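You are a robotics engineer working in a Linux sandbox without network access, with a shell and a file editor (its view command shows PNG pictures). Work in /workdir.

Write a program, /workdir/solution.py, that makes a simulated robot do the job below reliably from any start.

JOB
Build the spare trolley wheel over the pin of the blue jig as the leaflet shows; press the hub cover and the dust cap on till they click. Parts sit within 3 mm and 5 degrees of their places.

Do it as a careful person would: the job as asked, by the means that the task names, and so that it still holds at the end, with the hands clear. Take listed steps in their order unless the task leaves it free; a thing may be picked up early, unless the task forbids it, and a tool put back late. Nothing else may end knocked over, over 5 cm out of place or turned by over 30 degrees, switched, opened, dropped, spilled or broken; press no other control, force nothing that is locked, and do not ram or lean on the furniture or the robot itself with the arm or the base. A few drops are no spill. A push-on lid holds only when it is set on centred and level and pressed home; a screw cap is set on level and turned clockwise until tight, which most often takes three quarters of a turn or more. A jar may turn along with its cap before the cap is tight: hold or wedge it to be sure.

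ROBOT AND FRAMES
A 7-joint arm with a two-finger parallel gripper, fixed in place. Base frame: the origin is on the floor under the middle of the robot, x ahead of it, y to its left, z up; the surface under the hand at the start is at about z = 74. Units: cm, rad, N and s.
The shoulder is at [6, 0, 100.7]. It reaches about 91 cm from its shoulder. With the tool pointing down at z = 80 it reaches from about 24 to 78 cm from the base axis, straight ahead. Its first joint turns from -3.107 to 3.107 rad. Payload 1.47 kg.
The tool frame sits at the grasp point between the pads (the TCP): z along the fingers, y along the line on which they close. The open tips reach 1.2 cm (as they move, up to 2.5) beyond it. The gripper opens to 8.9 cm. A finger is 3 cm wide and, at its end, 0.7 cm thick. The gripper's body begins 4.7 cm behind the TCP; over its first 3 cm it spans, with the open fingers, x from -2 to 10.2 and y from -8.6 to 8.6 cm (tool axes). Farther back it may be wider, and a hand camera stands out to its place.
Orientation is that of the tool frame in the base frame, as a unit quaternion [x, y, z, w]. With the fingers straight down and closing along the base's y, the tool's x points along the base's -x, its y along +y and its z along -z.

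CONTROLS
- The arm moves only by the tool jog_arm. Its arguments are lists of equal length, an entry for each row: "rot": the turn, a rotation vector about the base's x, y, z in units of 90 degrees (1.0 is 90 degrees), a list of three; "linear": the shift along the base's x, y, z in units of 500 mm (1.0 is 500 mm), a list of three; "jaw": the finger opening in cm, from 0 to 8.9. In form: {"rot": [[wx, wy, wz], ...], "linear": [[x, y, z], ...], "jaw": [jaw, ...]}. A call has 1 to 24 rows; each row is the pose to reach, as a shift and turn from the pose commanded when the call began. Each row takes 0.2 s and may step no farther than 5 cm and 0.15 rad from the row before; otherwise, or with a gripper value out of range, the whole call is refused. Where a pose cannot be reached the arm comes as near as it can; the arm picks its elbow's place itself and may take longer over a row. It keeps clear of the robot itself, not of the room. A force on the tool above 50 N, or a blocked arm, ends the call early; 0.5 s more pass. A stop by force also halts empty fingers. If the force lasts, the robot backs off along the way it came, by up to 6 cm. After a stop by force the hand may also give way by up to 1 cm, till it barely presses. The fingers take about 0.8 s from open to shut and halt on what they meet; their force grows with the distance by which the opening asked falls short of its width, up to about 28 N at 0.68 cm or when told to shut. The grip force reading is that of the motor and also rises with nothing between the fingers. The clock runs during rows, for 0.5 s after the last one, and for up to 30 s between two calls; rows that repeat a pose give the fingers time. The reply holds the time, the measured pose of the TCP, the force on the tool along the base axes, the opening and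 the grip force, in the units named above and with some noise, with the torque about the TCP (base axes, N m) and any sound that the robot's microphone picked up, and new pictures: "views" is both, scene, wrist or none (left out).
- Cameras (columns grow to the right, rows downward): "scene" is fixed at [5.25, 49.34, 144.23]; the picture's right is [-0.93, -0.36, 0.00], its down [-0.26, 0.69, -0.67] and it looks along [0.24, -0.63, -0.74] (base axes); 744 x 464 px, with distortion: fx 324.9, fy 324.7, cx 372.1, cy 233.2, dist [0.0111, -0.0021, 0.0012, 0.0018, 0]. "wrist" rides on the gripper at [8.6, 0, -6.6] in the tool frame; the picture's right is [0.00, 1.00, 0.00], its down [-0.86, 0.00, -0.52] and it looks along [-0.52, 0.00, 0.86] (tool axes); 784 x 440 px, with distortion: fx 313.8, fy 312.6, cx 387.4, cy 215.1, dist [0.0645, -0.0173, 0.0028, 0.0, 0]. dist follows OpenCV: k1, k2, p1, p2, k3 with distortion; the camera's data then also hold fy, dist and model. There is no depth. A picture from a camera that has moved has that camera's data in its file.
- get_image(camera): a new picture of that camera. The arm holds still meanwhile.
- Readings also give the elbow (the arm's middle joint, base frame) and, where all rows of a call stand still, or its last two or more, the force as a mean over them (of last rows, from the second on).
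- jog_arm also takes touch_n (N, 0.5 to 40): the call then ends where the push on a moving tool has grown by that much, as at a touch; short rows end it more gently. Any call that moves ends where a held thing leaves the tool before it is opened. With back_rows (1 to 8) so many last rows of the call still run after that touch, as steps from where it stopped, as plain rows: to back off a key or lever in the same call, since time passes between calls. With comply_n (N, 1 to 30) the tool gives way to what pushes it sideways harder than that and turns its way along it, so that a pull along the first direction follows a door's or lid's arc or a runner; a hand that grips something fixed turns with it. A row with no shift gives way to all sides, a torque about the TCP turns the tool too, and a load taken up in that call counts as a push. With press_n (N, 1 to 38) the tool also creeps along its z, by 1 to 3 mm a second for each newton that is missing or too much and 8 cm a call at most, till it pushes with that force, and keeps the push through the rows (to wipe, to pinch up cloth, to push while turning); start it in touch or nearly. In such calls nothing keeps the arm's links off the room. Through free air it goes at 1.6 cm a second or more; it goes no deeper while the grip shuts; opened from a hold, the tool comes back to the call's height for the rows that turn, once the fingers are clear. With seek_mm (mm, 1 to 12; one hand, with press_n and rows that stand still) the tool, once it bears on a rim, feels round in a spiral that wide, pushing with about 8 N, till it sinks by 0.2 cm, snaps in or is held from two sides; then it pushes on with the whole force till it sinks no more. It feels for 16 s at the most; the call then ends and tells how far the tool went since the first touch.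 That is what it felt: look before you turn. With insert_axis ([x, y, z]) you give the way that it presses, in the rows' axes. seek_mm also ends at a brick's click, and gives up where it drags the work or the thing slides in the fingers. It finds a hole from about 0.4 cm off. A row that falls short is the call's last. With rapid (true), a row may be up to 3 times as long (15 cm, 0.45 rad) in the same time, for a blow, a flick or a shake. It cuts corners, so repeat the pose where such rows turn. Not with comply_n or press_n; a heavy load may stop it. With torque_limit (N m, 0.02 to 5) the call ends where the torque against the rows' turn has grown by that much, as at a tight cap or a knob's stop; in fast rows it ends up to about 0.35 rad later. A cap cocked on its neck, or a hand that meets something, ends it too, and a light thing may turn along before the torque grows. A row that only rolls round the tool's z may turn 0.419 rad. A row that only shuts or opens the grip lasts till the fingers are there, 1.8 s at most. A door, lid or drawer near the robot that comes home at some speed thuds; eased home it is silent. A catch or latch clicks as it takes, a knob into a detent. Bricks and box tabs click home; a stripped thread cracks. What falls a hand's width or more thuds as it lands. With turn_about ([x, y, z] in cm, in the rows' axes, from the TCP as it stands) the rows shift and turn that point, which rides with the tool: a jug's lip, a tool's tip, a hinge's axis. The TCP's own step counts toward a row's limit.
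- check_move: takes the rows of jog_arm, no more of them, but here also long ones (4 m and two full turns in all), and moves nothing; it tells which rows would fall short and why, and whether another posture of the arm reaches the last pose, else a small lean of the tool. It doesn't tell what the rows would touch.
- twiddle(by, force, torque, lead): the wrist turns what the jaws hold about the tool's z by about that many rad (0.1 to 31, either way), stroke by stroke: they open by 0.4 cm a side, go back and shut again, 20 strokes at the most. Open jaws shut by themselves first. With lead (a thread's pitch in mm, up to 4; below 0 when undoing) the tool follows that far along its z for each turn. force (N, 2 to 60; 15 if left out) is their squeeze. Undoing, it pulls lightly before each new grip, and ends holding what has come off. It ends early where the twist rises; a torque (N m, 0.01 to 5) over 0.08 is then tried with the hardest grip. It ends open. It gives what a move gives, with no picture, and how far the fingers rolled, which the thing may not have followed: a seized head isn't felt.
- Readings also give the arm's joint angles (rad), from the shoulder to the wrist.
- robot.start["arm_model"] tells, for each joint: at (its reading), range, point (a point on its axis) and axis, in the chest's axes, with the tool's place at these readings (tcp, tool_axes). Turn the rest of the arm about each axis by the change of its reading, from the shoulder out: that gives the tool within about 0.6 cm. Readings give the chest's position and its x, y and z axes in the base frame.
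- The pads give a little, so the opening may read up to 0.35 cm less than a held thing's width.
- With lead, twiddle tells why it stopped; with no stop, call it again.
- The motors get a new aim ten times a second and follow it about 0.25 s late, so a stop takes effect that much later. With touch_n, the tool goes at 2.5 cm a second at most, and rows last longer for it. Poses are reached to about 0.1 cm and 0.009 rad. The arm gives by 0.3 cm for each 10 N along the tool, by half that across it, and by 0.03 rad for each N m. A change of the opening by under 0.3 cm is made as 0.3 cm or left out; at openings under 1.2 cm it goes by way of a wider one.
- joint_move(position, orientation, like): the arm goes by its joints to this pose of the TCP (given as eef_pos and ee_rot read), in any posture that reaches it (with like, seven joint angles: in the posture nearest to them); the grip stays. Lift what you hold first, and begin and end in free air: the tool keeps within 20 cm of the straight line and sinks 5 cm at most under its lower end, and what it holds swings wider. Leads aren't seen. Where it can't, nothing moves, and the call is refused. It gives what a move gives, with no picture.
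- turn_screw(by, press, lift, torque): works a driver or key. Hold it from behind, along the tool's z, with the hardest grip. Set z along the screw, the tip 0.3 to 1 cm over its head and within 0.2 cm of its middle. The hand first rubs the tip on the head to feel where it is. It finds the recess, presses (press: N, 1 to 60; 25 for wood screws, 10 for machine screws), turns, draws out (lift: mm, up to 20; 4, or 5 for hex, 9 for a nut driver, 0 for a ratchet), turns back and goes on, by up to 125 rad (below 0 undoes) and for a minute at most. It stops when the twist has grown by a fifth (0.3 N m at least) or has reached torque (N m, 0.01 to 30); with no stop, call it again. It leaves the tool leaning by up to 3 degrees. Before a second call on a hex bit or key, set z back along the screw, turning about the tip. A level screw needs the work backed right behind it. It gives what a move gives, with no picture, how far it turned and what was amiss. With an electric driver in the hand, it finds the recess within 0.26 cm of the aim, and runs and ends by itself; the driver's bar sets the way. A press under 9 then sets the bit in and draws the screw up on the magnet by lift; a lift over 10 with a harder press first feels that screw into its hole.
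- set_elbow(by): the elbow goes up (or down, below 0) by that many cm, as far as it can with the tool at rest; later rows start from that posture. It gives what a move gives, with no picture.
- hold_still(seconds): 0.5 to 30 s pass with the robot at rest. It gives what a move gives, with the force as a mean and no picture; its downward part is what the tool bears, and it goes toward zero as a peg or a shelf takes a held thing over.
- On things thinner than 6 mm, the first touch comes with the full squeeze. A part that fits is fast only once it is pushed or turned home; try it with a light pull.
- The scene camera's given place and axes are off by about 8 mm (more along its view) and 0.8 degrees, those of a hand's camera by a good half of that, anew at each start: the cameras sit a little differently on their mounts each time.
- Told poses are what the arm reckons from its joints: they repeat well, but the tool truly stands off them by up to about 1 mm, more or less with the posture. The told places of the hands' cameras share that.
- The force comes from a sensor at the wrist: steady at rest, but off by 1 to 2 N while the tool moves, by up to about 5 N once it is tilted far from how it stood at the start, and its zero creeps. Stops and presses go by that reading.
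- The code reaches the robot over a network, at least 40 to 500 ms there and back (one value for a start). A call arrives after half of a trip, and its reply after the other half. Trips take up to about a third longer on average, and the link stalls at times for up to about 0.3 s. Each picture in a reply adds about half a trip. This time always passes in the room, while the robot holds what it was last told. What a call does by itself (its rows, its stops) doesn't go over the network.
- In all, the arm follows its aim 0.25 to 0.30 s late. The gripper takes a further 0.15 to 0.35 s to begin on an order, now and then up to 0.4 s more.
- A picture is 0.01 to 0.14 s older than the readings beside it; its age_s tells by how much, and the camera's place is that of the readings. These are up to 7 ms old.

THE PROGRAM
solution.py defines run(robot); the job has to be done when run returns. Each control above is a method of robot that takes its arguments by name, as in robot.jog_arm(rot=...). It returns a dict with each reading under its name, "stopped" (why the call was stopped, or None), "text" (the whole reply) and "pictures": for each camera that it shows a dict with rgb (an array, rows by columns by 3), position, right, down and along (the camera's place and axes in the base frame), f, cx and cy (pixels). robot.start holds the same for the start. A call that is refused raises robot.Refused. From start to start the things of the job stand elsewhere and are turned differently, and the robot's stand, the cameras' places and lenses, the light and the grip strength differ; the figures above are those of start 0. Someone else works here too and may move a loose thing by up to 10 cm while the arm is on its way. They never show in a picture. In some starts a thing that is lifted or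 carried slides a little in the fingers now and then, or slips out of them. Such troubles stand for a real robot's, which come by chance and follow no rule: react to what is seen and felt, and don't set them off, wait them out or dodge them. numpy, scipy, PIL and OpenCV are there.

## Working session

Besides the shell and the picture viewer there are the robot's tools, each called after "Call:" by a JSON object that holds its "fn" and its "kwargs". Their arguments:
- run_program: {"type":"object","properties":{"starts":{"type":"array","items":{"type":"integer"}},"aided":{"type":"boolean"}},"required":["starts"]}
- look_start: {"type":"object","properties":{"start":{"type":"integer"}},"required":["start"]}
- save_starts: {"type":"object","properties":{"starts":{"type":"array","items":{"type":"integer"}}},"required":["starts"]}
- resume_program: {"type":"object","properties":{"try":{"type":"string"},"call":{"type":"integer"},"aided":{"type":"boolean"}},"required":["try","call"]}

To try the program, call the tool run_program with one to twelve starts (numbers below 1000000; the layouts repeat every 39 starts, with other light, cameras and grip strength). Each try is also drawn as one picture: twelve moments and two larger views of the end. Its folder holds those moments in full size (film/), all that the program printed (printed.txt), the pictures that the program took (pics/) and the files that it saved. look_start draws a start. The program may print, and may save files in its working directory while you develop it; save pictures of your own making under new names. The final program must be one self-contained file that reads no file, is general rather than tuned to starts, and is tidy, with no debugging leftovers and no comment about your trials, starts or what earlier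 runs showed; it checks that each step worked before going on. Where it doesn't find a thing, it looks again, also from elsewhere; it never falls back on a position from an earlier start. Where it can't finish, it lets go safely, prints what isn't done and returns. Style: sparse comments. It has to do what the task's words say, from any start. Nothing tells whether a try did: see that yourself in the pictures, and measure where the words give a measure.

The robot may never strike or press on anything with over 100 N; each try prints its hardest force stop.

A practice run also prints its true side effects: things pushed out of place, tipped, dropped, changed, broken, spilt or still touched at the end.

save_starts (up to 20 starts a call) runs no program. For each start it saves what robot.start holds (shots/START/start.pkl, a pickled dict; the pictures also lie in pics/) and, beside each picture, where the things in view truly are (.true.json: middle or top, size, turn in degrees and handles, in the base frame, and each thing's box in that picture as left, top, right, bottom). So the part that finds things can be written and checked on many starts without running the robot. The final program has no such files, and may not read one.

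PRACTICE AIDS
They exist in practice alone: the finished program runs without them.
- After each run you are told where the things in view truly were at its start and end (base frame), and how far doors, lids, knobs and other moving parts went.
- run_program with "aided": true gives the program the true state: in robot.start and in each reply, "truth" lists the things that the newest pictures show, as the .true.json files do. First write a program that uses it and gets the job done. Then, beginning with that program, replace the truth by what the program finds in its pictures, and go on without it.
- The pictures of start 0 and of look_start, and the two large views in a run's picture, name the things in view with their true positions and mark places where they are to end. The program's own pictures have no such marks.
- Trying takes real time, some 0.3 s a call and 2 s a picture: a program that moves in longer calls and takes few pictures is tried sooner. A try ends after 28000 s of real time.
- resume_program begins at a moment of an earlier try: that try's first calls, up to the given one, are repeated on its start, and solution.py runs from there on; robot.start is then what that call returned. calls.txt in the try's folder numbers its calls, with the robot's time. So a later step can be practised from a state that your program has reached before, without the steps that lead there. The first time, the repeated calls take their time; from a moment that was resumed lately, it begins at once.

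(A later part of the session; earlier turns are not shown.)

Call:
{"fn": "run_program", "kwargs": {"starts": [0], "aided": true}}

```text
start 0: the program ran to its end; ended at 9 s after 7 calls; force stops 0; side effects: none; picture: runs/003_start0/film.png
truly, at the start (base frame, cm): axle sleeve middle [76.4, 20.3, 77.7], turned -87.0 degrees; ball bearing middle [58.7, 31.6, 74.5], turned -143.0 degrees; spacer tube middle [42.4, 3.2, 75.3], turned 119.0 degrees; hub dish middle [74.7, 33.7, 75.5], turned -94.0 degrees; wheel tyre middle [45.8, 29.7, 75.2], turned 98.0 degrees; ball bearing middle [64.7, 29.1, 74.5], turned -161.0 degrees; hub cover middle [45.6, 12.8, 75.3], turned -167.0 degrees; dust cap middle [67.5, 10.7, 74.6], turned 67.0 degrees; ink carton middle [36.0, -10.6, 74.9], turned -86.0 degrees; cable carton middle [49.5, -10.8, 74.8], turned -93.0 degrees; flat brown box left side middle [42.8, -18.8, 74.1], turned to 0.0 degrees (shut 90.0, open 0.0); flat brown box left front ear middle [33.6, -18.8, 74.1], turned to -0.0 degrees (shut 90.0, open 0.0); flat brown box left back ear middle [52.0, -18.8, 74.1], turned to 0.0 degrees (shut 90.0, open 0.0); flat brown box middle [42.8, -31.0, 74.1], turned -90.0 degrees; flat brown box left lid wing middle [61.0, -19.9, 74.1], turned to 0.0 degrees (shut 90.0, open 0.0); flat brown box front wall middle [33.7, -31.0, 74.1], turned to -0.0 degrees (shut 90.0, open 0.0)
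truly, at the end (base frame, cm): axle sleeve middle [76.4, 20.3, 77.7], turned -87.0 degrees; ball bearing middle [58.7, 31.6, 74.5], turned -143.0 degrees; spacer tube middle [42.4, 3.2, 75.3], turned 119.0 degrees; hub dish middle [74.7, 33.7, 75.5], turned -94.0 degrees; wheel tyre middle [45.8, 29.7, 75.2], turned 98.0 degrees; ball bearing middle [64.7, 29.1, 74.5], turned -161.0 degrees; hub cover middle [45.6, 12.8, 75.3], turned -167.0 degrees; dust cap middle [67.5, 10.7, 74.6], turned 67.0 degrees; peg block middle [76.4, 20.3, 75.3], turned -87.0 degrees; cable carton middle [49.5, -10.8, 74.8], turned -93.0 degrees
truly, parts that move: flat brown box left side turns from 90 (shut) to 0 (open) degrees: 0 at the start, 0 to 0 on the way, 0 at the end; flat brown box left front ear turns from 90 (shut) to 0 (open) degrees: -0 at the start, -0 to -0 on the way, -0 at the end; flat brown box left back ear turns from 90 (shut) to 0 (open) degrees: 0 at the start, 0 to 0 on the way, 0 at the end; flat brown box left lid wing turns from 90 (shut) to 0 (open) degrees: 0 at the start, 0 to 0 on the way, 0 at the end; flat brown box front wall turns from 90 (shut) to 0 (open) degrees: -0 at the start, -0 to -0 on the way, -0 at the end
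/workdir/runs/003_start0 ['Refused', 'start']
time: 2.2 | eef_pos: [50.05, 19.97, 104.94] | ee_rot: [0.0, 1.0, -0.001, 0.0] | wrist_force: [0.2, -0.1, 0.1] | wrist_torque: [0.01, 0.02, 0.0] | width: 8.88 | grip_force: 0.0 | joint angles: [-1.485, -0.937, 1.258, 1.716, 0.887, 1.73, 2.922] | elbow: [9.0, 23.02, 119.41] | joints allow a turn about the tool's z of: [0.175, -6.283] | chest position: [-0.0, -0.0, 100.71] | chest axes: [[1.0, 0.0, 0.0], [0.0, 1.0, 0.0], [0.0, 0.0, 1.0]]
time: 4.3 | eef_pos: [68.36, 27.47, 108.78] | ee_rot: [-0.05, 0.974, 0.011, 0.221] | wrist_force: [0.0, -0.3, 0.1] | wrist_torque: [0.04, 0.0, 0.02] | width: 8.88 | grip_force: 0.0 | joint angles: [-1.857, -1.012, 1.497, 1.265, 1.121, 1.349, 2.979] | elbow: [18.01, 22.19, 116.5] | joints allow a turn about the tool's z of: [0.0, -6.283] | chest position: [-0.0, -0.0, 100.71] | chest axes: [[1.0, 0.0, 0.0], [0.0, 1.0, 0.0], [0.0, 0.0, 1.0]]
time: 6.0 | eef_pos: [76.32, 28.38, 103.56] | ee_rot: [-0.048, 0.973, 0.009, 0.224] | wrist_force: [-0.1, -0.7, 0.3] | wrist_torque: [0.11, 0.01, 0.04] | width: 8.88 | grip_force: 0.0 | joint angles: [-2.234, -1.314, 1.281, 0.85, 1.593, 1.504, 3.067] | elbow: [27.2, 19.0, 109.58] | out of reach, approached as far as the arm can: row 3 (row 3: joint 7 at its end (1 is at the shoulder); short by 0.5 cm and 0.0 rad) | joints allow a turn about the tool's z of: [0.0, -6.109] | chest position: [-0.0, -0.0, 100.71] | chest axes: [[1.0, 0.0, 0.0], [0.0, 1.0, 0.0], [0.0, 0.0, 1.0]]
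time: 8.6 | eef_pos: [49.53, 19.98, 105.16] | ee_rot: [0.0, 1.0, 0.001, 0.002] | wrist_force: [-0.3, -0.1, -0.5] | wrist_torque: [0.01, -0.03, 0.0] | width: 8.88 | grip_force: 0.0 | joint angles: [-1.648, -1.281, 1.031, 1.695, 1.176, 2.037, 2.765] | elbow: [12.6, 26.88, 111.7] | joints allow a turn about the tool's z of: [0.349, -6.283] | chest position: [-0.0, -0.0, 100.71] | chest axes: [[1.0, 0.0, 0.0], [0.0, 1.0, 0.0], [0.0, 0.0, 1.0]]
```

```bash
cd /workdir; ls -R runs/003_start0; cat runs/003_start0/calls.txt; python3 -c "
import pickle,cv2
for n in ['leaf0','leaf1','over']:
    d=pickle.load(open(f'runs/003_start0/{n}.pkl','rb'))
    print(d.keys())
    im=d['pictures']['wrist']['rgb'][:,:,::-1]
    cv2.imwrite(f'tmp/{n}.png',cv2.resize(im,None,fx=2,fy=2,interpolation=cv2.INTER_CUBIC))
print(d['truth'])
"
```

```text
runs/003_start0:
calls.txt
film
film.png
leaf0.pkl
leaf1.pkl
over.pkl
pics
printed.txt
solution.py

runs/003_start0/film:
00_0s.png
01_0s.png
02_0s.png
03_6s.png
04_6s.png
05_6s.png
06_6s.png
07_6s.png
08_6s.png
09_9s.png
10_9s.png
11_9s.png

runs/003_start0/pics:
000_scene.json
000_scene.png
000_wrist.json
000_wrist.png
003_wrist.json
003_wrist.png
006_wrist.json
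006_wrist.png
008_wrist.json
008_wrist.png
1 2.2 s jog_arm
2 4.3 s jog_arm
3 4.5 s get_image
4 6.0 s jog_arm
5 6.2 s get_image
6 8.6 s jog_arm
7 8.8 s get_image
dict_keys(['stopped', 'text', 'taken', 'truth', 'pictures'])
dict_keys(['stopped', 'text', 'taken', 'truth', 'pictures'])
dict_keys(['stopped', 'text', 'taken', 'truth', 'pictures'])
[{'name': 'axle sleeve', 'centre': [76.4, 20.3, 77.7], 'size': [1.2, 1.2, 5.1], 'yaw': -87.0, 'tilt': 0, 'foot_top_z': [75.2, 80.3]}, {'name': 'ball bearing', 'centre': [58.7, 31.6, 74.5], 'size': [3.2, 3.2, 1.0], 'yaw': -143.0, 'tilt': 0, 'foot_top_z': [74.0, 75.0]}, {'name': 'spacer tube', 'centre': [42.4, 3.2, 75.3], 'size': [1.8, 1.8, 2.6], 'yaw': 119.0, 'tilt': 0, 'foot_top_z': [74.0, 76.6]}, {'name': 'hub dish', 'centre': [74.7, 33.7, 75.5], 'size': [9.9, 9.9, 3.0], 'yaw': -94.0, 'tilt': 0, 'foot_top_z': [74.0, 77.0]}, {'name': 'wheel tyre', 'centre': [45.8, 29.7, 75.2], 'size': [12.5, 12.5, 2.5], 'yaw': 98.0, 'tilt': 0, 'foot_top_z': [74.0, 76.5]}, {'name': 'ball bearing', 'centre': [64.7, 29.1, 74.5], 'size': [3.2, 3.2, 1.0], 'yaw': -161.0, 'tilt': 0, 'foot_top_z': [74.0, 75.0]}, {'name': 'hub cover', 'centre': [45.6, 12.8, 75.3], 'size': [9.9, 9.9, 2.6], 'yaw': -167.0, 'tilt': 0, 'foot_top_z': [74.0, 76.6]}, {'name': 'dust cap', 'centre': [67.5, 10.7, 74.6], 'size': [5.1, 5.1, 1.3], 'yaw': 67.0, 'tilt': 0, 'foot_top_z': [74.0, 75.3]}, {'name': 'peg block', 'centre': [76.4, 20.3, 75.3], 'size': [5.0, 5.0, 2.6], 'yaw': -87.0, 'tilt': 0, 'foot_top_z': [74.0, 76.6]}, {'name': 'cable carton', 'centre': [49.5, -10.8, 74.8], 'size': [4.2, 8.8, 1.7], 'yaw': -93.0, 'tilt': 0, 'foot_top_z': [74.0, 75.7]}]
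```

View /workdir/tmp/leaf1.png

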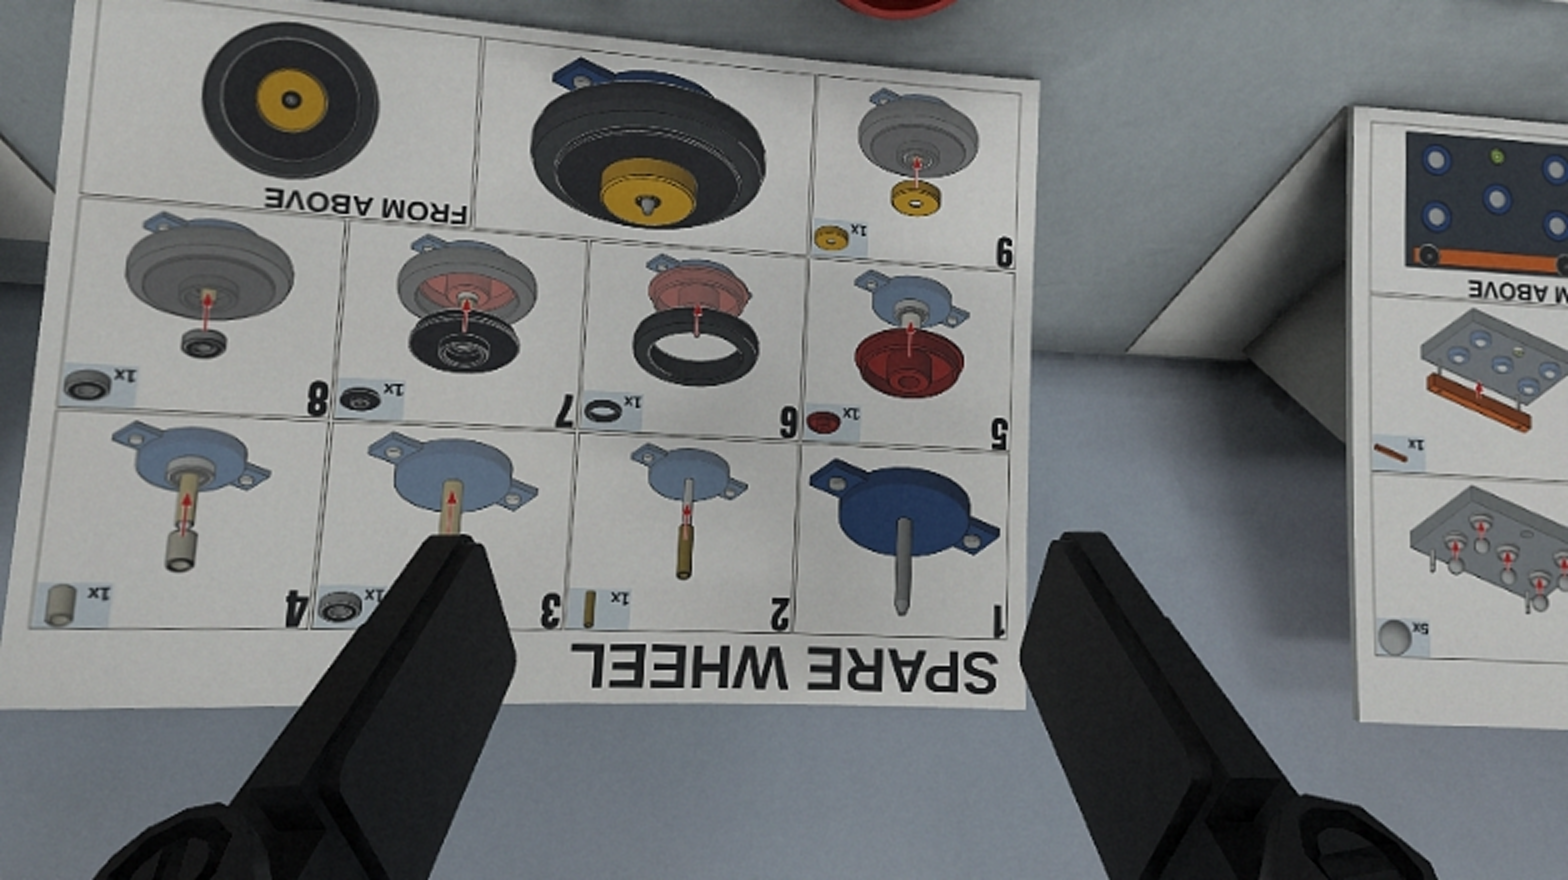

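View /workdir/tmp/over.png

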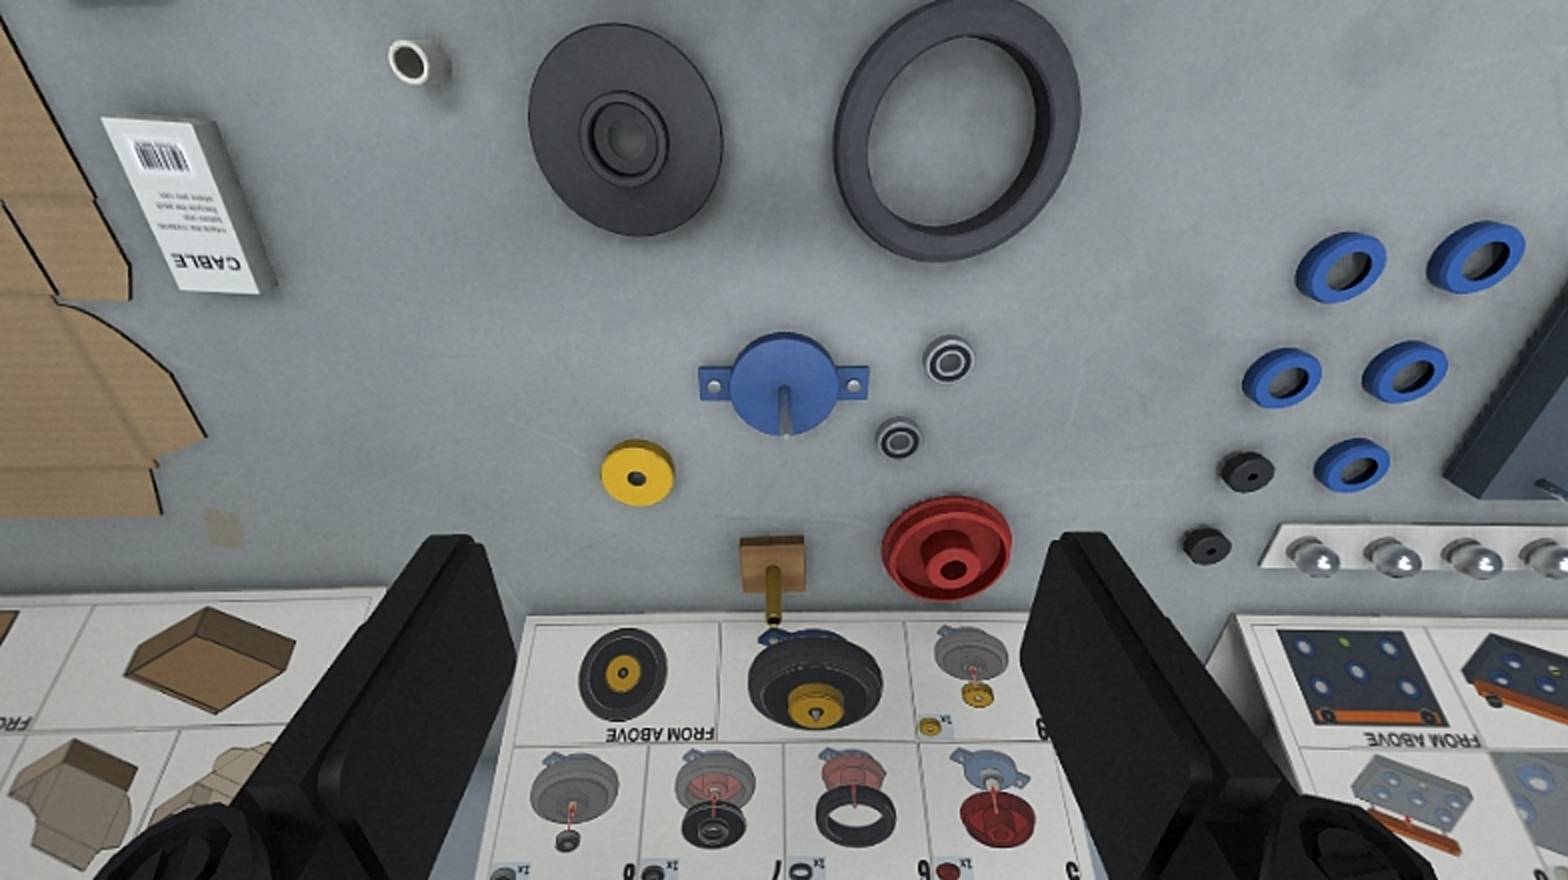

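```bash
cd /workdir; cat > kin.py <<'EOF'
import numpy as np, pickle
from scipy.spatial.transform import Rotation as R
def fk(m,q,chest=np.array([0,0,100.7]),links=False):
    Rm=np.eye(3); t=np.zeros(3); pts=[]
    for i in range(7):
        a=np.array(m['axis'][i]); a=a/np.linalg.norm(a); p=np.array(m['point'][i])
        pts.append(Rm@p+t+chest)
        Ri=R.from_rotvec(a*(q[i]-m['at'][i])).as_matrix()
        t=t+Rm@(p-Ri@p); Rm=Rm@Ri
    P=Rm@np.array(m['tcp'])+t+chest; O=Rm@np.array(m['tool_axes']).T
    return (P,O,pts) if links else (P,O)
if __name__=='__main__':
    np.set_printoptions(precision=3,suppress=True)
    for s in range(39):
        d=pickle.load(open(f'shots/{s}/start.pkl','rb'))
        m=d['arm_model']
        print(s,d['chest position'],d['joint angles'],d['ee_rot'],m['point'][0], fk(m,np.zeros(7))[0])
    P,O,pts=fk(m,np.zeros(7),links=True); print(P,O,np.array(pts))
    import json
    for s in range(39):
        T={}
        for c in ('scene','wrist'):
            for t in json.load(open(f'shots/{s}/pics/000_{c}.true.json'))['things']:
                T[(t['name'],tuple(t['centre']))]=t
        print(s,[(k[0].split()[-1],round(np.hypot(k[1][0]-6,k[1][1]))) for k in T if k[0] in ['axle sleeve','ball bearing','spacer tube','hub dish','wheel tyre','hub cover','dust cap'] and np.hypot(k[1][0]-6,k[1][1])>69])
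EOF
python3 kin.py
```

```text
0 [-0.0, -0.0, 100.71] [-1.529, -0.817, 0.887, 2.15, 0.6, 1.581, 2.318] [-0.001, 1.0, 0.0, 0.001] [6.0, 0.0, 0.0] [ -4.117   0.    188.921]
1 [0.0, -0.0, 100.71] [1.03, -0.534, -0.476, 2.044, -0.236, 1.581, -2.532] [0.0, 1.0, 0.0, 0.001] [6.0, 0.0, 0.0] [ -4.091   0.01  188.924]
2 [0.01, -0.0, 100.71] [-0.806, -0.145, 0.293, 1.808, 0.042, 1.471, 2.621] [-0.001, 1.0, 0.0, 0.0] [6.0, 0.0, 0.0] [ -4.103   0.01  188.941]
3 [-0.0, -0.01, 100.68] [0.986, -0.424, -0.354, 2.049, -0.143, 1.494, -2.468] [0.001, 1.0, 0.0, 0.0] [6.0, 0.0, 0.0] [ -4.117  -0.002 188.94 ]
4 [-0.01, -0.03, 100.7] [1.239, -0.34, -0.005, 2.04, -0.002, 1.443, -1.908] [0.0, 1.0, 0.0, 0.0] [6.0, 0.0, 0.0] [ -4.093   0.011 188.926]
5 [0.0, -0.0, 100.7] [-0.482, -0.197, -0.29, 1.822, -0.054, 1.51, 2.379] [0.0, 1.0, 0.001, 0.001] [6.0, 0.0, 0.0] [ -4.096  -0.004 188.924]
6 [-0.0, -0.0, 100.69] [0.716, -0.152, -0.002, 1.859, 0.0, 1.435, -2.428] [0.0, 1.0, 0.0, 0.0] [6.0, 0.0, 0.0] [ -4.104  -0.001 188.927]
7 [-0.0, 0.0, 100.7] [-1.463, -0.778, 0.752, 2.175, 0.503, 1.59, 2.278] [0.0, 1.0, 0.002, 0.0] [6.0, 0.0, 0.0] [ -4.115   0.007 188.935]
8 [0.0, 0.0, 100.67] [1.185, -0.648, -0.618, 2.129, -0.358, 1.564, -2.471] [-0.001, 1.0, 0.001, 0.001] [6.0, 0.0, 0.0] [ -4.079  -0.009 188.932]
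9 [0.01, 0.01, 100.68] [0.805, 0.04, 0.01, 1.792, 0.0, 1.311, -2.328] [-0.001, 1.0, 0.0, 0.0] [6.0, 0.0, 0.0] [ -4.076  -0.002 188.935]
10 [-0.0, 0.0, 100.7] [1.351, -0.806, -0.749, 2.094, -0.518, 1.686, -2.424] [0.0, 1.0, -0.002, -0.001] [6.0, 0.0, 0.0] [ -4.11    0.01  188.931]
11 [-0.0, -0.01, 100.71] [1.168, -0.618, -0.592, 2.049, -0.33, 1.621, -2.494] [-0.001, 1.0, 0.0, 0.0] [6.0, 0.0, 0.0] [ -4.111   0.002 188.93 ]
12 [-0.01, -0.0, 100.7] [0.559, 0.024, 0.077, 1.885, -0.002, 1.232, -2.505] [0.0, 1.0, 0.0, 0.0] [6.0, 0.0, 0.0] [ -4.108   0.02  188.931]
13 [0.0, -0.01, 100.69] [-0.768, -0.241, 0.262, 2.136, 0.066, 1.237, 2.608] [0.0, 1.0, 0.0, 0.0] [6.0, 0.0, 0.0] [ -4.112   0.003 188.928]
14 [-0.0, 0.0, 100.69] [1.073, -0.374, -0.41, 1.988, -0.147, 1.497, -2.442] [0.0, 1.0, 0.001, 0.001] [6.0, 0.0, 0.0] [ -4.083   0.011 188.935]
15 [0.01, -0.01, 100.69] [0.77, -0.133, -0.283, 1.895, -0.038, 1.375, -2.648] [-0.001, 1.0, 0.0, -0.001] [6.0, 0.0, 0.0] [ -4.099   0.004 188.93 ]
16 [0.0, 0.01, 100.71] [-0.602, -0.454, 0.278, 2.257, 0.124, 1.325, 2.759] [0.0, 1.0, 0.0, 0.0] [6.0, 0.0, 0.0] [ -4.116  -0.002 188.937]
17 [0.0, -0.02, 100.7] [1.262, -0.895, -1.021, 2.154, -0.728, 1.569, -2.67] [0.0, 1.0, 0.0, 0.0] [6.0, 0.0, 0.0] [ -4.111  -0.001 188.924]
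18 [0.0, -0.01, 100.72] [1.372, -0.424, -0.881, 2.101, -0.333, 1.332, -2.525] [0.0, 1.0, 0.001, 0.001] [6.0, 0.0, 0.0] [ -4.099   0.002 188.935]
19 [0.0, 0.0, 100.71] [0.969, -0.513, 0.002, 2.299, -0.002, 1.354, -2.178] [-0.003, 1.0, -0.001, 0.002] [6.0, 0.0, 0.0] [ -4.099  -0.002 188.933]
20 [-0.02, -0.02, 100.69] [-0.958, -0.161, 0.569, 1.857, 0.087, 1.421, 2.735] [0.0, 1.0, 0.0, 0.0] [6.0, 0.0, 0.0] [ -4.107  -0.005 188.924]
21 [-0.01, -0.02, 100.71] [-1.655, -0.745, 0.784, 1.995, 0.504, 1.709, 2.192] [-0.001, 1.0, 0.001, 0.0] [6.0, 0.0, 0.0] [ -4.082  -0.001 188.933]
22 [0.0, -0.0, 100.72] [1.166, -0.677, -0.651, 2.169, -0.389, 1.545, -2.499] [0.0, 1.0, 0.0, 0.0] [6.0, 0.0, 0.0] [ -4.115   0.004 188.916]
23 [0.01, 0.0, 100.72] [-0.614, -0.304, 0.269, 1.941, 0.08, 1.496, 2.779] [0.0, 1.0, 0.0, 0.0] [6.0, 0.0, 0.0] [ -4.087  -0.007 188.934]
24 [0.0, -0.01, 100.71] [-0.77, -0.257, 0.311, 2.084, 0.08, 1.306, 2.653] [0.0, 1.0, 0.001, -0.001] [6.0, 0.0, 0.0] [ -4.105  -0.006 188.93 ]
25 [-0.0, 0.02, 100.7] [-1.693, -1.073, 0.819, 2.093, 0.735, 1.857, 2.171] [0.001, 1.0, 0.001, 0.001] [6.0, 0.0, 0.0] [ -4.086   0.006 188.951]
26 [-0.01, -0.01, 100.69] [-0.602, 0.017, -0.042, 1.798, 0.002, 1.326, 2.496] [-0.001, 1.0, 0.0, 0.0] [6.0, 0.0, 0.0] [ -4.086   0.002 188.934]
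27 [-0.0, -0.01, 100.69] [0.822, 0.042, 0.014, 1.73, -0.002, 1.37, -2.306] [0.0, 1.0, 0.0, 0.0] [6.0, 0.0, 0.0] [ -4.088  -0.003 188.929]
28 [0.0, -0.01, 100.7] [-0.641, -0.089, 0.042, 1.92, 0.003, 1.311, 2.538] [-0.002, 1.0, 0.0, 0.0] [6.0, 0.0, 0.0] [ -4.097   0.006 188.931]
29 [0.0, 0.03, 100.69] [1.237, -0.37, -0.014, 2.025, -0.005, 1.489, -1.918] [-0.001, 1.0, -0.001, 0.0] [6.0, 0.0, 0.0] [ -4.093   0.007 188.932]
30 [-0.01, 0.0, 100.71] [-1.684, -0.771, 0.963, 2.14, 0.611, 1.518, 2.222] [-0.001, 1.0, 0.0, 0.0] [6.0, 0.0, 0.0] [ -4.111   0.001 188.929]
31 [0.0, -0.01, 100.7] [1.422, -1.002, -0.81, 2.105, -0.677, 1.799, -2.412] [0.0, 1.0, 0.0, 0.0] [6.0, 0.0, 0.0] [ -4.103   0.005 188.934]
32 [0.01, 0.02, 100.72] [1.127, -0.668, -0.428, 2.169, -0.258, 1.597, -2.361] [0.0, 1.0, 0.0, -0.001] [6.0, 0.0, 0.0] [ -4.096   0.005 188.937]
33 [-0.01, -0.01, 100.7] [-0.503, -0.234, 0.199, 2.098, 0.047, 1.272, 2.819] [0.0, 1.0, 0.0, 0.0] [6.0, 0.0, 0.0] [ -4.106  -0.01  188.917]
34 [-0.0, 0.0, 100.69] [-0.55, -0.29, 0.218, 2.21, 0.066, 1.216, 2.779] [0.0, 1.0, 0.0, 0.0] [6.0, 0.0, 0.0] [ -4.101   0.014 188.922]
35 [0.01, 0.01, 100.69] [1.403, -0.731, -0.836, 2.136, -0.518, 1.552, -2.416] [0.0, 1.0, -0.001, 0.0] [6.0, 0.0, 0.0] [ -4.103   0.002 188.934]
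36 [0.0, -0.02, 100.7] [0.757, -0.216, -0.052, 1.943, -0.012, 1.414, -2.433] [0.0, 1.0, 0.0, 0.001] [6.0, 0.0, 0.0] [ -4.102   0.004 188.926]
37 [0.01, 0.0, 100.71] [0.997, -0.497, -0.003, 2.321, -0.002, 1.318, -2.149] [-0.001, 1.0, 0.0, 0.0] [6.0, 0.0, 0.0] [ -4.105   0.013 188.936]
38 [-0.02, 0.0, 100.7] [1.223, -0.457, -0.014, 2.145, -0.007, 1.454, -1.93] [-0.001, 1.0, -0.001, 0.0] [6.0, 0.0, 0.0] [ -4.106   0.006 188.923]
[ -4.106   0.006 188.923] [[-1.  0.  0.]
 [-0. -1.  0.]
 [ 0. -0.  1.]] [[  6.      0.    100.7  ]
 [  6.      0.    100.7  ]
 [  5.999   0.004 130.005]
 [ 11.253  -0.001 129.997]
 [  3.5    -0.003 164.241]
 [  3.5    -0.003 164.241]
 [ -4.105   0.004 173.943]]
0 [('sleeve', 73), ('dish', 77)]
1 [('bearing', 71), ('tube', 69), ('dish', 77)]
2 [('sleeve', 75), ('bearing', 80), ('bearing', 71)]
3 [('sleeve', 70), ('dish', 74), ('cap', 78)]
4 [('dish', 72)]
5 []
6 [('tube', 77), ('dish', 72)]
7 [('tube', 70), ('bearing', 78)]
8 [('bearing', 70)]
9 [('bearing', 71), ('dish', 79), ('cap', 73)]
10 [('bearing', 73), ('dish', 69)]
11 [('bearing', 77), ('dish', 76)]
12 []
13 []
14 [('dish', 71)]
15 [('dish', 69)]
16 [('dish', 72), ('cap', 71)]
17 [('sleeve', 71), ('tube', 73)]
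18 []
19 [('sleeve', 71), ('bearing', 85), ('dish', 74)]
20 [('sleeve', 77), ('cap', 73)]
21 []
22 [('tube', 72)]
23 [('dish', 81), ('cap', 73)]
24 [('sleeve', 72), ('bearing', 70), ('tube', 73), ('dish', 71)]
25 []
26 [('bearing', 79)]
27 [('bearing', 76)]
28 [('dish', 71), ('bearing', 72), ('cap', 72)]
29 []
30 [('sleeve', 70), ('tube', 73), ('dish', 76)]
31 []
32 []
33 []
34 [('tube', 74), ('dish', 75)]
35 []
36 [('dish', 74)]
37 []
38 [('sleeve', 71)]
```

```bash
cd /workdir; cat > devlib.py <<'EOF'
import numpy as np, pickle, os
from scipy.spatial.transform import Rotation as R
DOWN = R.from_quat([1, 0, 0, 0])   # camera on the far side
def orient(yaw, lean): return R.from_euler('z', yaw) * R.from_euler('y', -lean) * DOWN
class A:
    def __init__(s, robot):
        s.r = robot; s.last = robot.start; s.sync(); s.jaw = s.last['width']
    def sync(s):
        s.p = np.array(s.last['eef_pos'], float); s.q = R.from_quat(s.last['ee_rot'])
    def say(s, tag=''):
        print(tag, ' | '.join(l for l in s.last['text'].split('\n') if not l.startswith(('chest','elbow','joints allow'))))
    def go(s, p, q=None, jaw=None, step=4, **kw):
        p = np.array(p, float); q = s.q if q is None else q
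        if jaw is not None: s.jaw = jaw
        while True:
            d = p - s.p; w = (q * s.q.inv()).as_rotvec()
            n = max(1, int(np.ceil(max(np.linalg.norm(d) / step, np.linalg.norm(w) / .13))))
            m = min(n, 22)
            f = np.arange(1, m + 1) / n
            s.last = s.r.jog_arm(rot=(f[:, None] * w / (np.pi / 2)).tolist(), linear=(f[:, None] * d / 50).tolist(), jaw=[s.jaw] * m, **kw)
            s.p = s.p + d * f[-1]; s.q = R.from_rotvec(w * f[-1]) * s.q
            if s.last['stopped'] or 'out of reach' in s.last['text']: s.sync(); break
            if m == n: break
        s.say()
    def home(s, p, q):
        az = np.arctan2(p[1], p[0] - 6)
        s.last = s.r.joint_move(position=list(p), orientation=q.as_quat().tolist(), like=[az, 0, 0, 1.8, 0, 1.3, 0]); s.say('home')
        s.p = np.array(p, float); s.q = q
    def look(s, name):
        r = s.r.get_image(camera='wrist'); r = dict(r); r['state'] = {k: v for k, v in s.last.items() if k != 'pictures'}
        pickle.dump(r, open(name + '.pkl', 'wb')); return r
    def cam_to(s, target, dist, yaw, lean, aim=(-0.52, 0, 0.86)):
        q = orient(yaw, lean)
        c = np.array(target) - q.apply(aim) * dist
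        s.go(c - q.apply([8.6, 0, -6.6]), q)
EOF
cat > solution.py <<'EOF'
import sys; sys.path.insert(0,'/workdir')
from devlib import *
def run(robot):
    a = A(robot)
    a.home([45, 15, 105], orient(0.3, 0.3)); a.look('h')
    aim=(-0.7,0,0.714)
    for i,(y,z) in enumerate([(36,90),(26,90),(16,90),(36,82),(26,82),(16,82)]):
        x=85+(z-74)*0.7
        a.cam_to([x, y, z], 22, 0.0, 1.25, aim); a.look(f'leaf{i}')
    a.go([55,20,100],orient(0.3,0.3))
    for n,p in dict(jig=[60.5,20.5,77],bear=[58.7,31.6,75],tyre=[45.8,29.7,75],cover=[45.6,12.8,75],tube=[42.4,3.2,75],cap=[67.5,10.7,75],sleeve=[76.4,20.3,78],dish=[74.7,33.7,76]).items():
        az=np.arctan2(p[1],p[0]-6)
        for k,(lean,d) in enumerate([(0.7,16),(0.35,18)]):
            a.cam_to(p,d+(3 if n in('jig','sleeve','tyre') else 0),az,lean,(-0.62,0,0.785)); a.look(f'{n}{k}')
        a.go(a.p+[-2,0,7])
EOF
```

```text
(no output)
```

Call:
{"fn": "run_program", "kwargs": {"starts": [0], "aided": true}}

```text
start 0: the program ran to its end; ended at 65 s after 55 calls; force stops 0; side effects: none; picture: runs/004_start0/film.png
truly, at the start (base frame, cm): axle sleeve middle [76.4, 20.3, 77.7], turned -87.0 degrees; ball bearing middle [58.7, 31.6, 74.5], turned -143.0 degrees; spacer tube middle [42.4, 3.2, 75.3], turned 119.0 degrees; hub dish middle [74.7, 33.7, 75.5], turned -94.0 degrees; wheel tyre middle [45.8, 29.7, 75.2], turned 98.0 degrees; ball bearing middle [64.7, 29.1, 74.5], turned -161.0 degrees; hub cover middle [45.6, 12.8, 75.3], turned -167.0 degrees; dust cap middle [67.5, 10.7, 74.6], turned 67.0 degrees; ink carton middle [36.0, -10.6, 74.9], turned -86.0 degrees; cable carton middle [49.5, -10.8, 74.8], turned -93.0 degrees; flat brown box left side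 middle [42.8, -18.8, 74.1], turned to 0.0 degrees (shut 90.0, open 0.0); flat brown box left front ear middle [33.6, -18.8, 74.1], turned to -0.0 degrees (shut 90.0, open 0.0); flat brown box left back ear middle [52.0, -18.8, 74.1], turned to 0.0 degrees (shut 90.0, open 0.0); flat brown box middle [42.8, -31.0, 74.1], turned -90.0 degrees; flat brown box left lid wing middle [61.0, -19.9, 74.1], turned to 0.0 degrees (shut 90.0, open 0.0); flat brown box front wall middle [33.7, -31.0, 74.1], turned to -0.0 degrees (shut 90.0, open 0.0)
truly, at the end (base frame, cm): axle sleeve middle [76.4, 20.3, 77.7], turned -87.0 degrees; ball bearing middle [58.7, 31.6, 74.5], turned -143.0 degrees; spacer tube middle [42.4, 3.2, 75.3], turned 119.0 degrees; hub dish middle [74.7, 33.7, 75.5], turned -94.0 degrees; wheel tyre middle [45.8, 29.7, 75.2], turned 98.0 degrees; ball bearing middle [64.7, 29.1, 74.5], turned -161.0 degrees; hub cover middle [45.6, 12.8, 75.3], turned -167.0 degrees; dust cap middle [67.5, 10.7, 74.6], turned 67.0 degrees; peg block middle [76.4, 20.3, 75.3], turned -87.0 degrees; wheel leaflet middle [91.4, 21.0, 87.3], turned -90.0 degrees; thumb nut middle [74.0, 52.8, 74.8], turned 90.0 degrees; thumb nut middle [67.2, 53.2, 74.8], turned 90.0 degrees; retaining ring middle [60.2, 53.0, 74.6], turned 90.0 degrees; steel ball middle [74.5, 60.3, 75.9], turned 90.0 degrees; retaining ring middle [67.0, 60.4, 74.6], turned 90.0 degrees; retaining ring middle [53.0, 53.3, 74.6], turned 90.0 degrees
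truly, parts that move: flat brown box left side turns from 90 (shut) to 0 (open) degrees: 0 at the start, 0 to 0 on the way, 0 at the end; flat brown box left front ear turns from 90 (shut) to 0 (open) degrees: -0 at the start, -0 to -0 on the way, -0 at the end; flat brown box left back ear turns from 90 (shut) to 0 (open) degrees: 0 at the start, 0 to 0 on the way, 0 at the end; flat brown box left lid wing turns from 90 (shut) to 0 (open) degrees: 0 at the start, 0 to 0 on the way, 0 at the end; flat brown box front wall turns from 90 (shut) to 0 (open) degrees: -0 at the start, -0 to -0 on the way, -0 at the end; flat brown box lid turns from 90 (shut) to 0 (open) degrees: -0 at the start, -0 to -0 on the way, -0 at the end; flat brown box lid flap turns from 90 (shut) to 0 (open) degrees: 0 at the start, 0 to 0 on the way, 0 at the end
, 3.2, 89.89] | ee_rot: [0.983, 0.042, 0.177, -0.009] | wrist_force: [-0.1, -0.2, 0.0] | wrist_torque: [0.03, -0.03, 0.01] | width: 8.88 | grip_force: 0.1 | joint angles: [0.403, -0.607, -0.375, 2.887, -0.421, 0.503, 0.304]
 time: 51.5 | eef_pos: [64.76, 10.18, 80.35] | ee_rot: [0.936, 0.079, 0.341, -0.028] | wrist_force: [-0.1, -0.1, 0.0] | wrist_torque: [0.02, -0.02, 0.01] | width: 8.88 | grip_force: 0.0 | joint angles: [0.045, 0.515, 0.202, 2.267, 0.328, -0.353, -0.333]
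 time: 53.1 | eef_pos: [67.34, 10.77, 82.87] | ee_rot: [0.981, 0.086, 0.173, -0.013] | wrist_force: [-0.8, -0.2, 0.4] | wrist_torque: [0.02, -0.1, -0.01] | width: 8.88 | grip_force: 0.0 | joint angles: [0.452, 0.506, -0.284, 1.929, 0.305, 0.387, -0.211]
 time: 54.5 | eef_pos: [65.34, 10.66, 89.84] | ee_rot: [0.981, 0.085, 0.174, -0.013] | wrist_force: [-0.6, -0.6, -0.7] | wrist_torque: [0.1, -0.1, 0.03] | width: 8.88 | grip_force: 0.2 | joint angles: [0.517, 0.323, -0.354, 1.981, 0.201, 0.513, -0.131]
 time: 56.9 | eef_pos: [73.61, 19.53, 86.39] | ee_rot: [0.93, 0.132, 0.34, -0.048] | wrist_force: [-0.1, -0.4, 0.1] | wrist_torque: [0.04, -0.01, 0.03] | width: 8.88 | grip_force: 0.0 | joint angles: [0.387, 0.607, -0.072, 1.834, 0.379, 0.002, -0.316]
 time: 58.5 | eef_pos: [77.16, 20.39, 88.76] | ee_rot: [0.975, 0.138, 0.172, -0.023] | wrist_force: [-0.2, 0.2, -0.7] | wrist_torque: [-0.01, -0.06, -0.01] | width: 8.88 | grip_force: 0.0 | joint angles: [0.452, 0.798, -0.26, 1.251, 0.253, 0.771, -0.131]
 time: 60.0 | eef_pos: [75.11, 20.44, 95.77] | ee_rot: [0.975, 0.138, 0.174, -0.024] | wrist_force: [-0.4, -0.1, 0.0] | wrist_torque: [0.0, -0.05, -0.01] | width: 8.88 | grip_force: 0.1 | joint angles: [0.48, 0.654, -0.278, 1.29, 0.215, 0.871, -0.105]
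 time: 61.7 | eef_pos: [72.26, 32.32, 81.5] | ee_rot: [0.914, 0.212, 0.337, -0.077] | wrist_force: [0.0, -0.2, 0.7] | wrist_torque: [-0.01, 0.01, 0.0] | width: 8.88 | grip_force: 0.1 | joint angles: [0.529, 0.801, -0.042, 1.66, 0.36, -0.024, -0.305]
 time: 63.3 | eef_pos: [74.57, 33.58, 83.89] | ee_rot: [0.959, 0.223, 0.171, -0.039] | wrist_force: [-0.4, -0.3, -0.4] | wrist_torque: [0.04, -0.07, 0.0] | width: 8.88 | grip_force: 0.1 | joint angles: [0.593, 0.958, -0.23, 1.112, 0.257, 0.744, -0.122]
 time: 64.9 | eef_pos: [72.57, 33.51, 90.86] | ee_rot: [0.959, 0.223, 0.173, -0.039] | wrist_force: [0.0, 0.4, 0.3] | wrist_torque: [-0.05, 0.02, -0.04] | width: 8.88 | grip_force: 0.1 | joint angles: [0.625, 0.792, -0.246, 1.199, 0.227, 0.819, -0.101]
```

```bash
cd /workdir; python3 -c "
import pickle,cv2,numpy as np
def L(n): return pickle.load(open(f'runs/004_start0/{n}.pkl','rb'))['pictures']['wrist']['rgb'][:,:,::-1]
cv2.imwrite('tmp/a.png',np.vstack([np.hstack([L(f'leaf{i}'),L(f'leaf{i+3}')]) for i in (0,1,2)]))
def g(im): return (255*(im/255.)**0.7).astype(np.uint8)
def C(n): return cv2.resize(g(L(n)[10:310,237:537]),None,fx=1.3,fy=1.3,interpolation=cv2.INTER_CUBIC)
N=['jig','bear','tyre','cover','tube','cap','sleeve','dish']
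cv2.imwrite('tmp/b.png',np.vstack([np.hstack([C(n+k) for n in N[j:j+4]]) for j in (0,4) for k in '01']))
"
```

```text
(no output)
```

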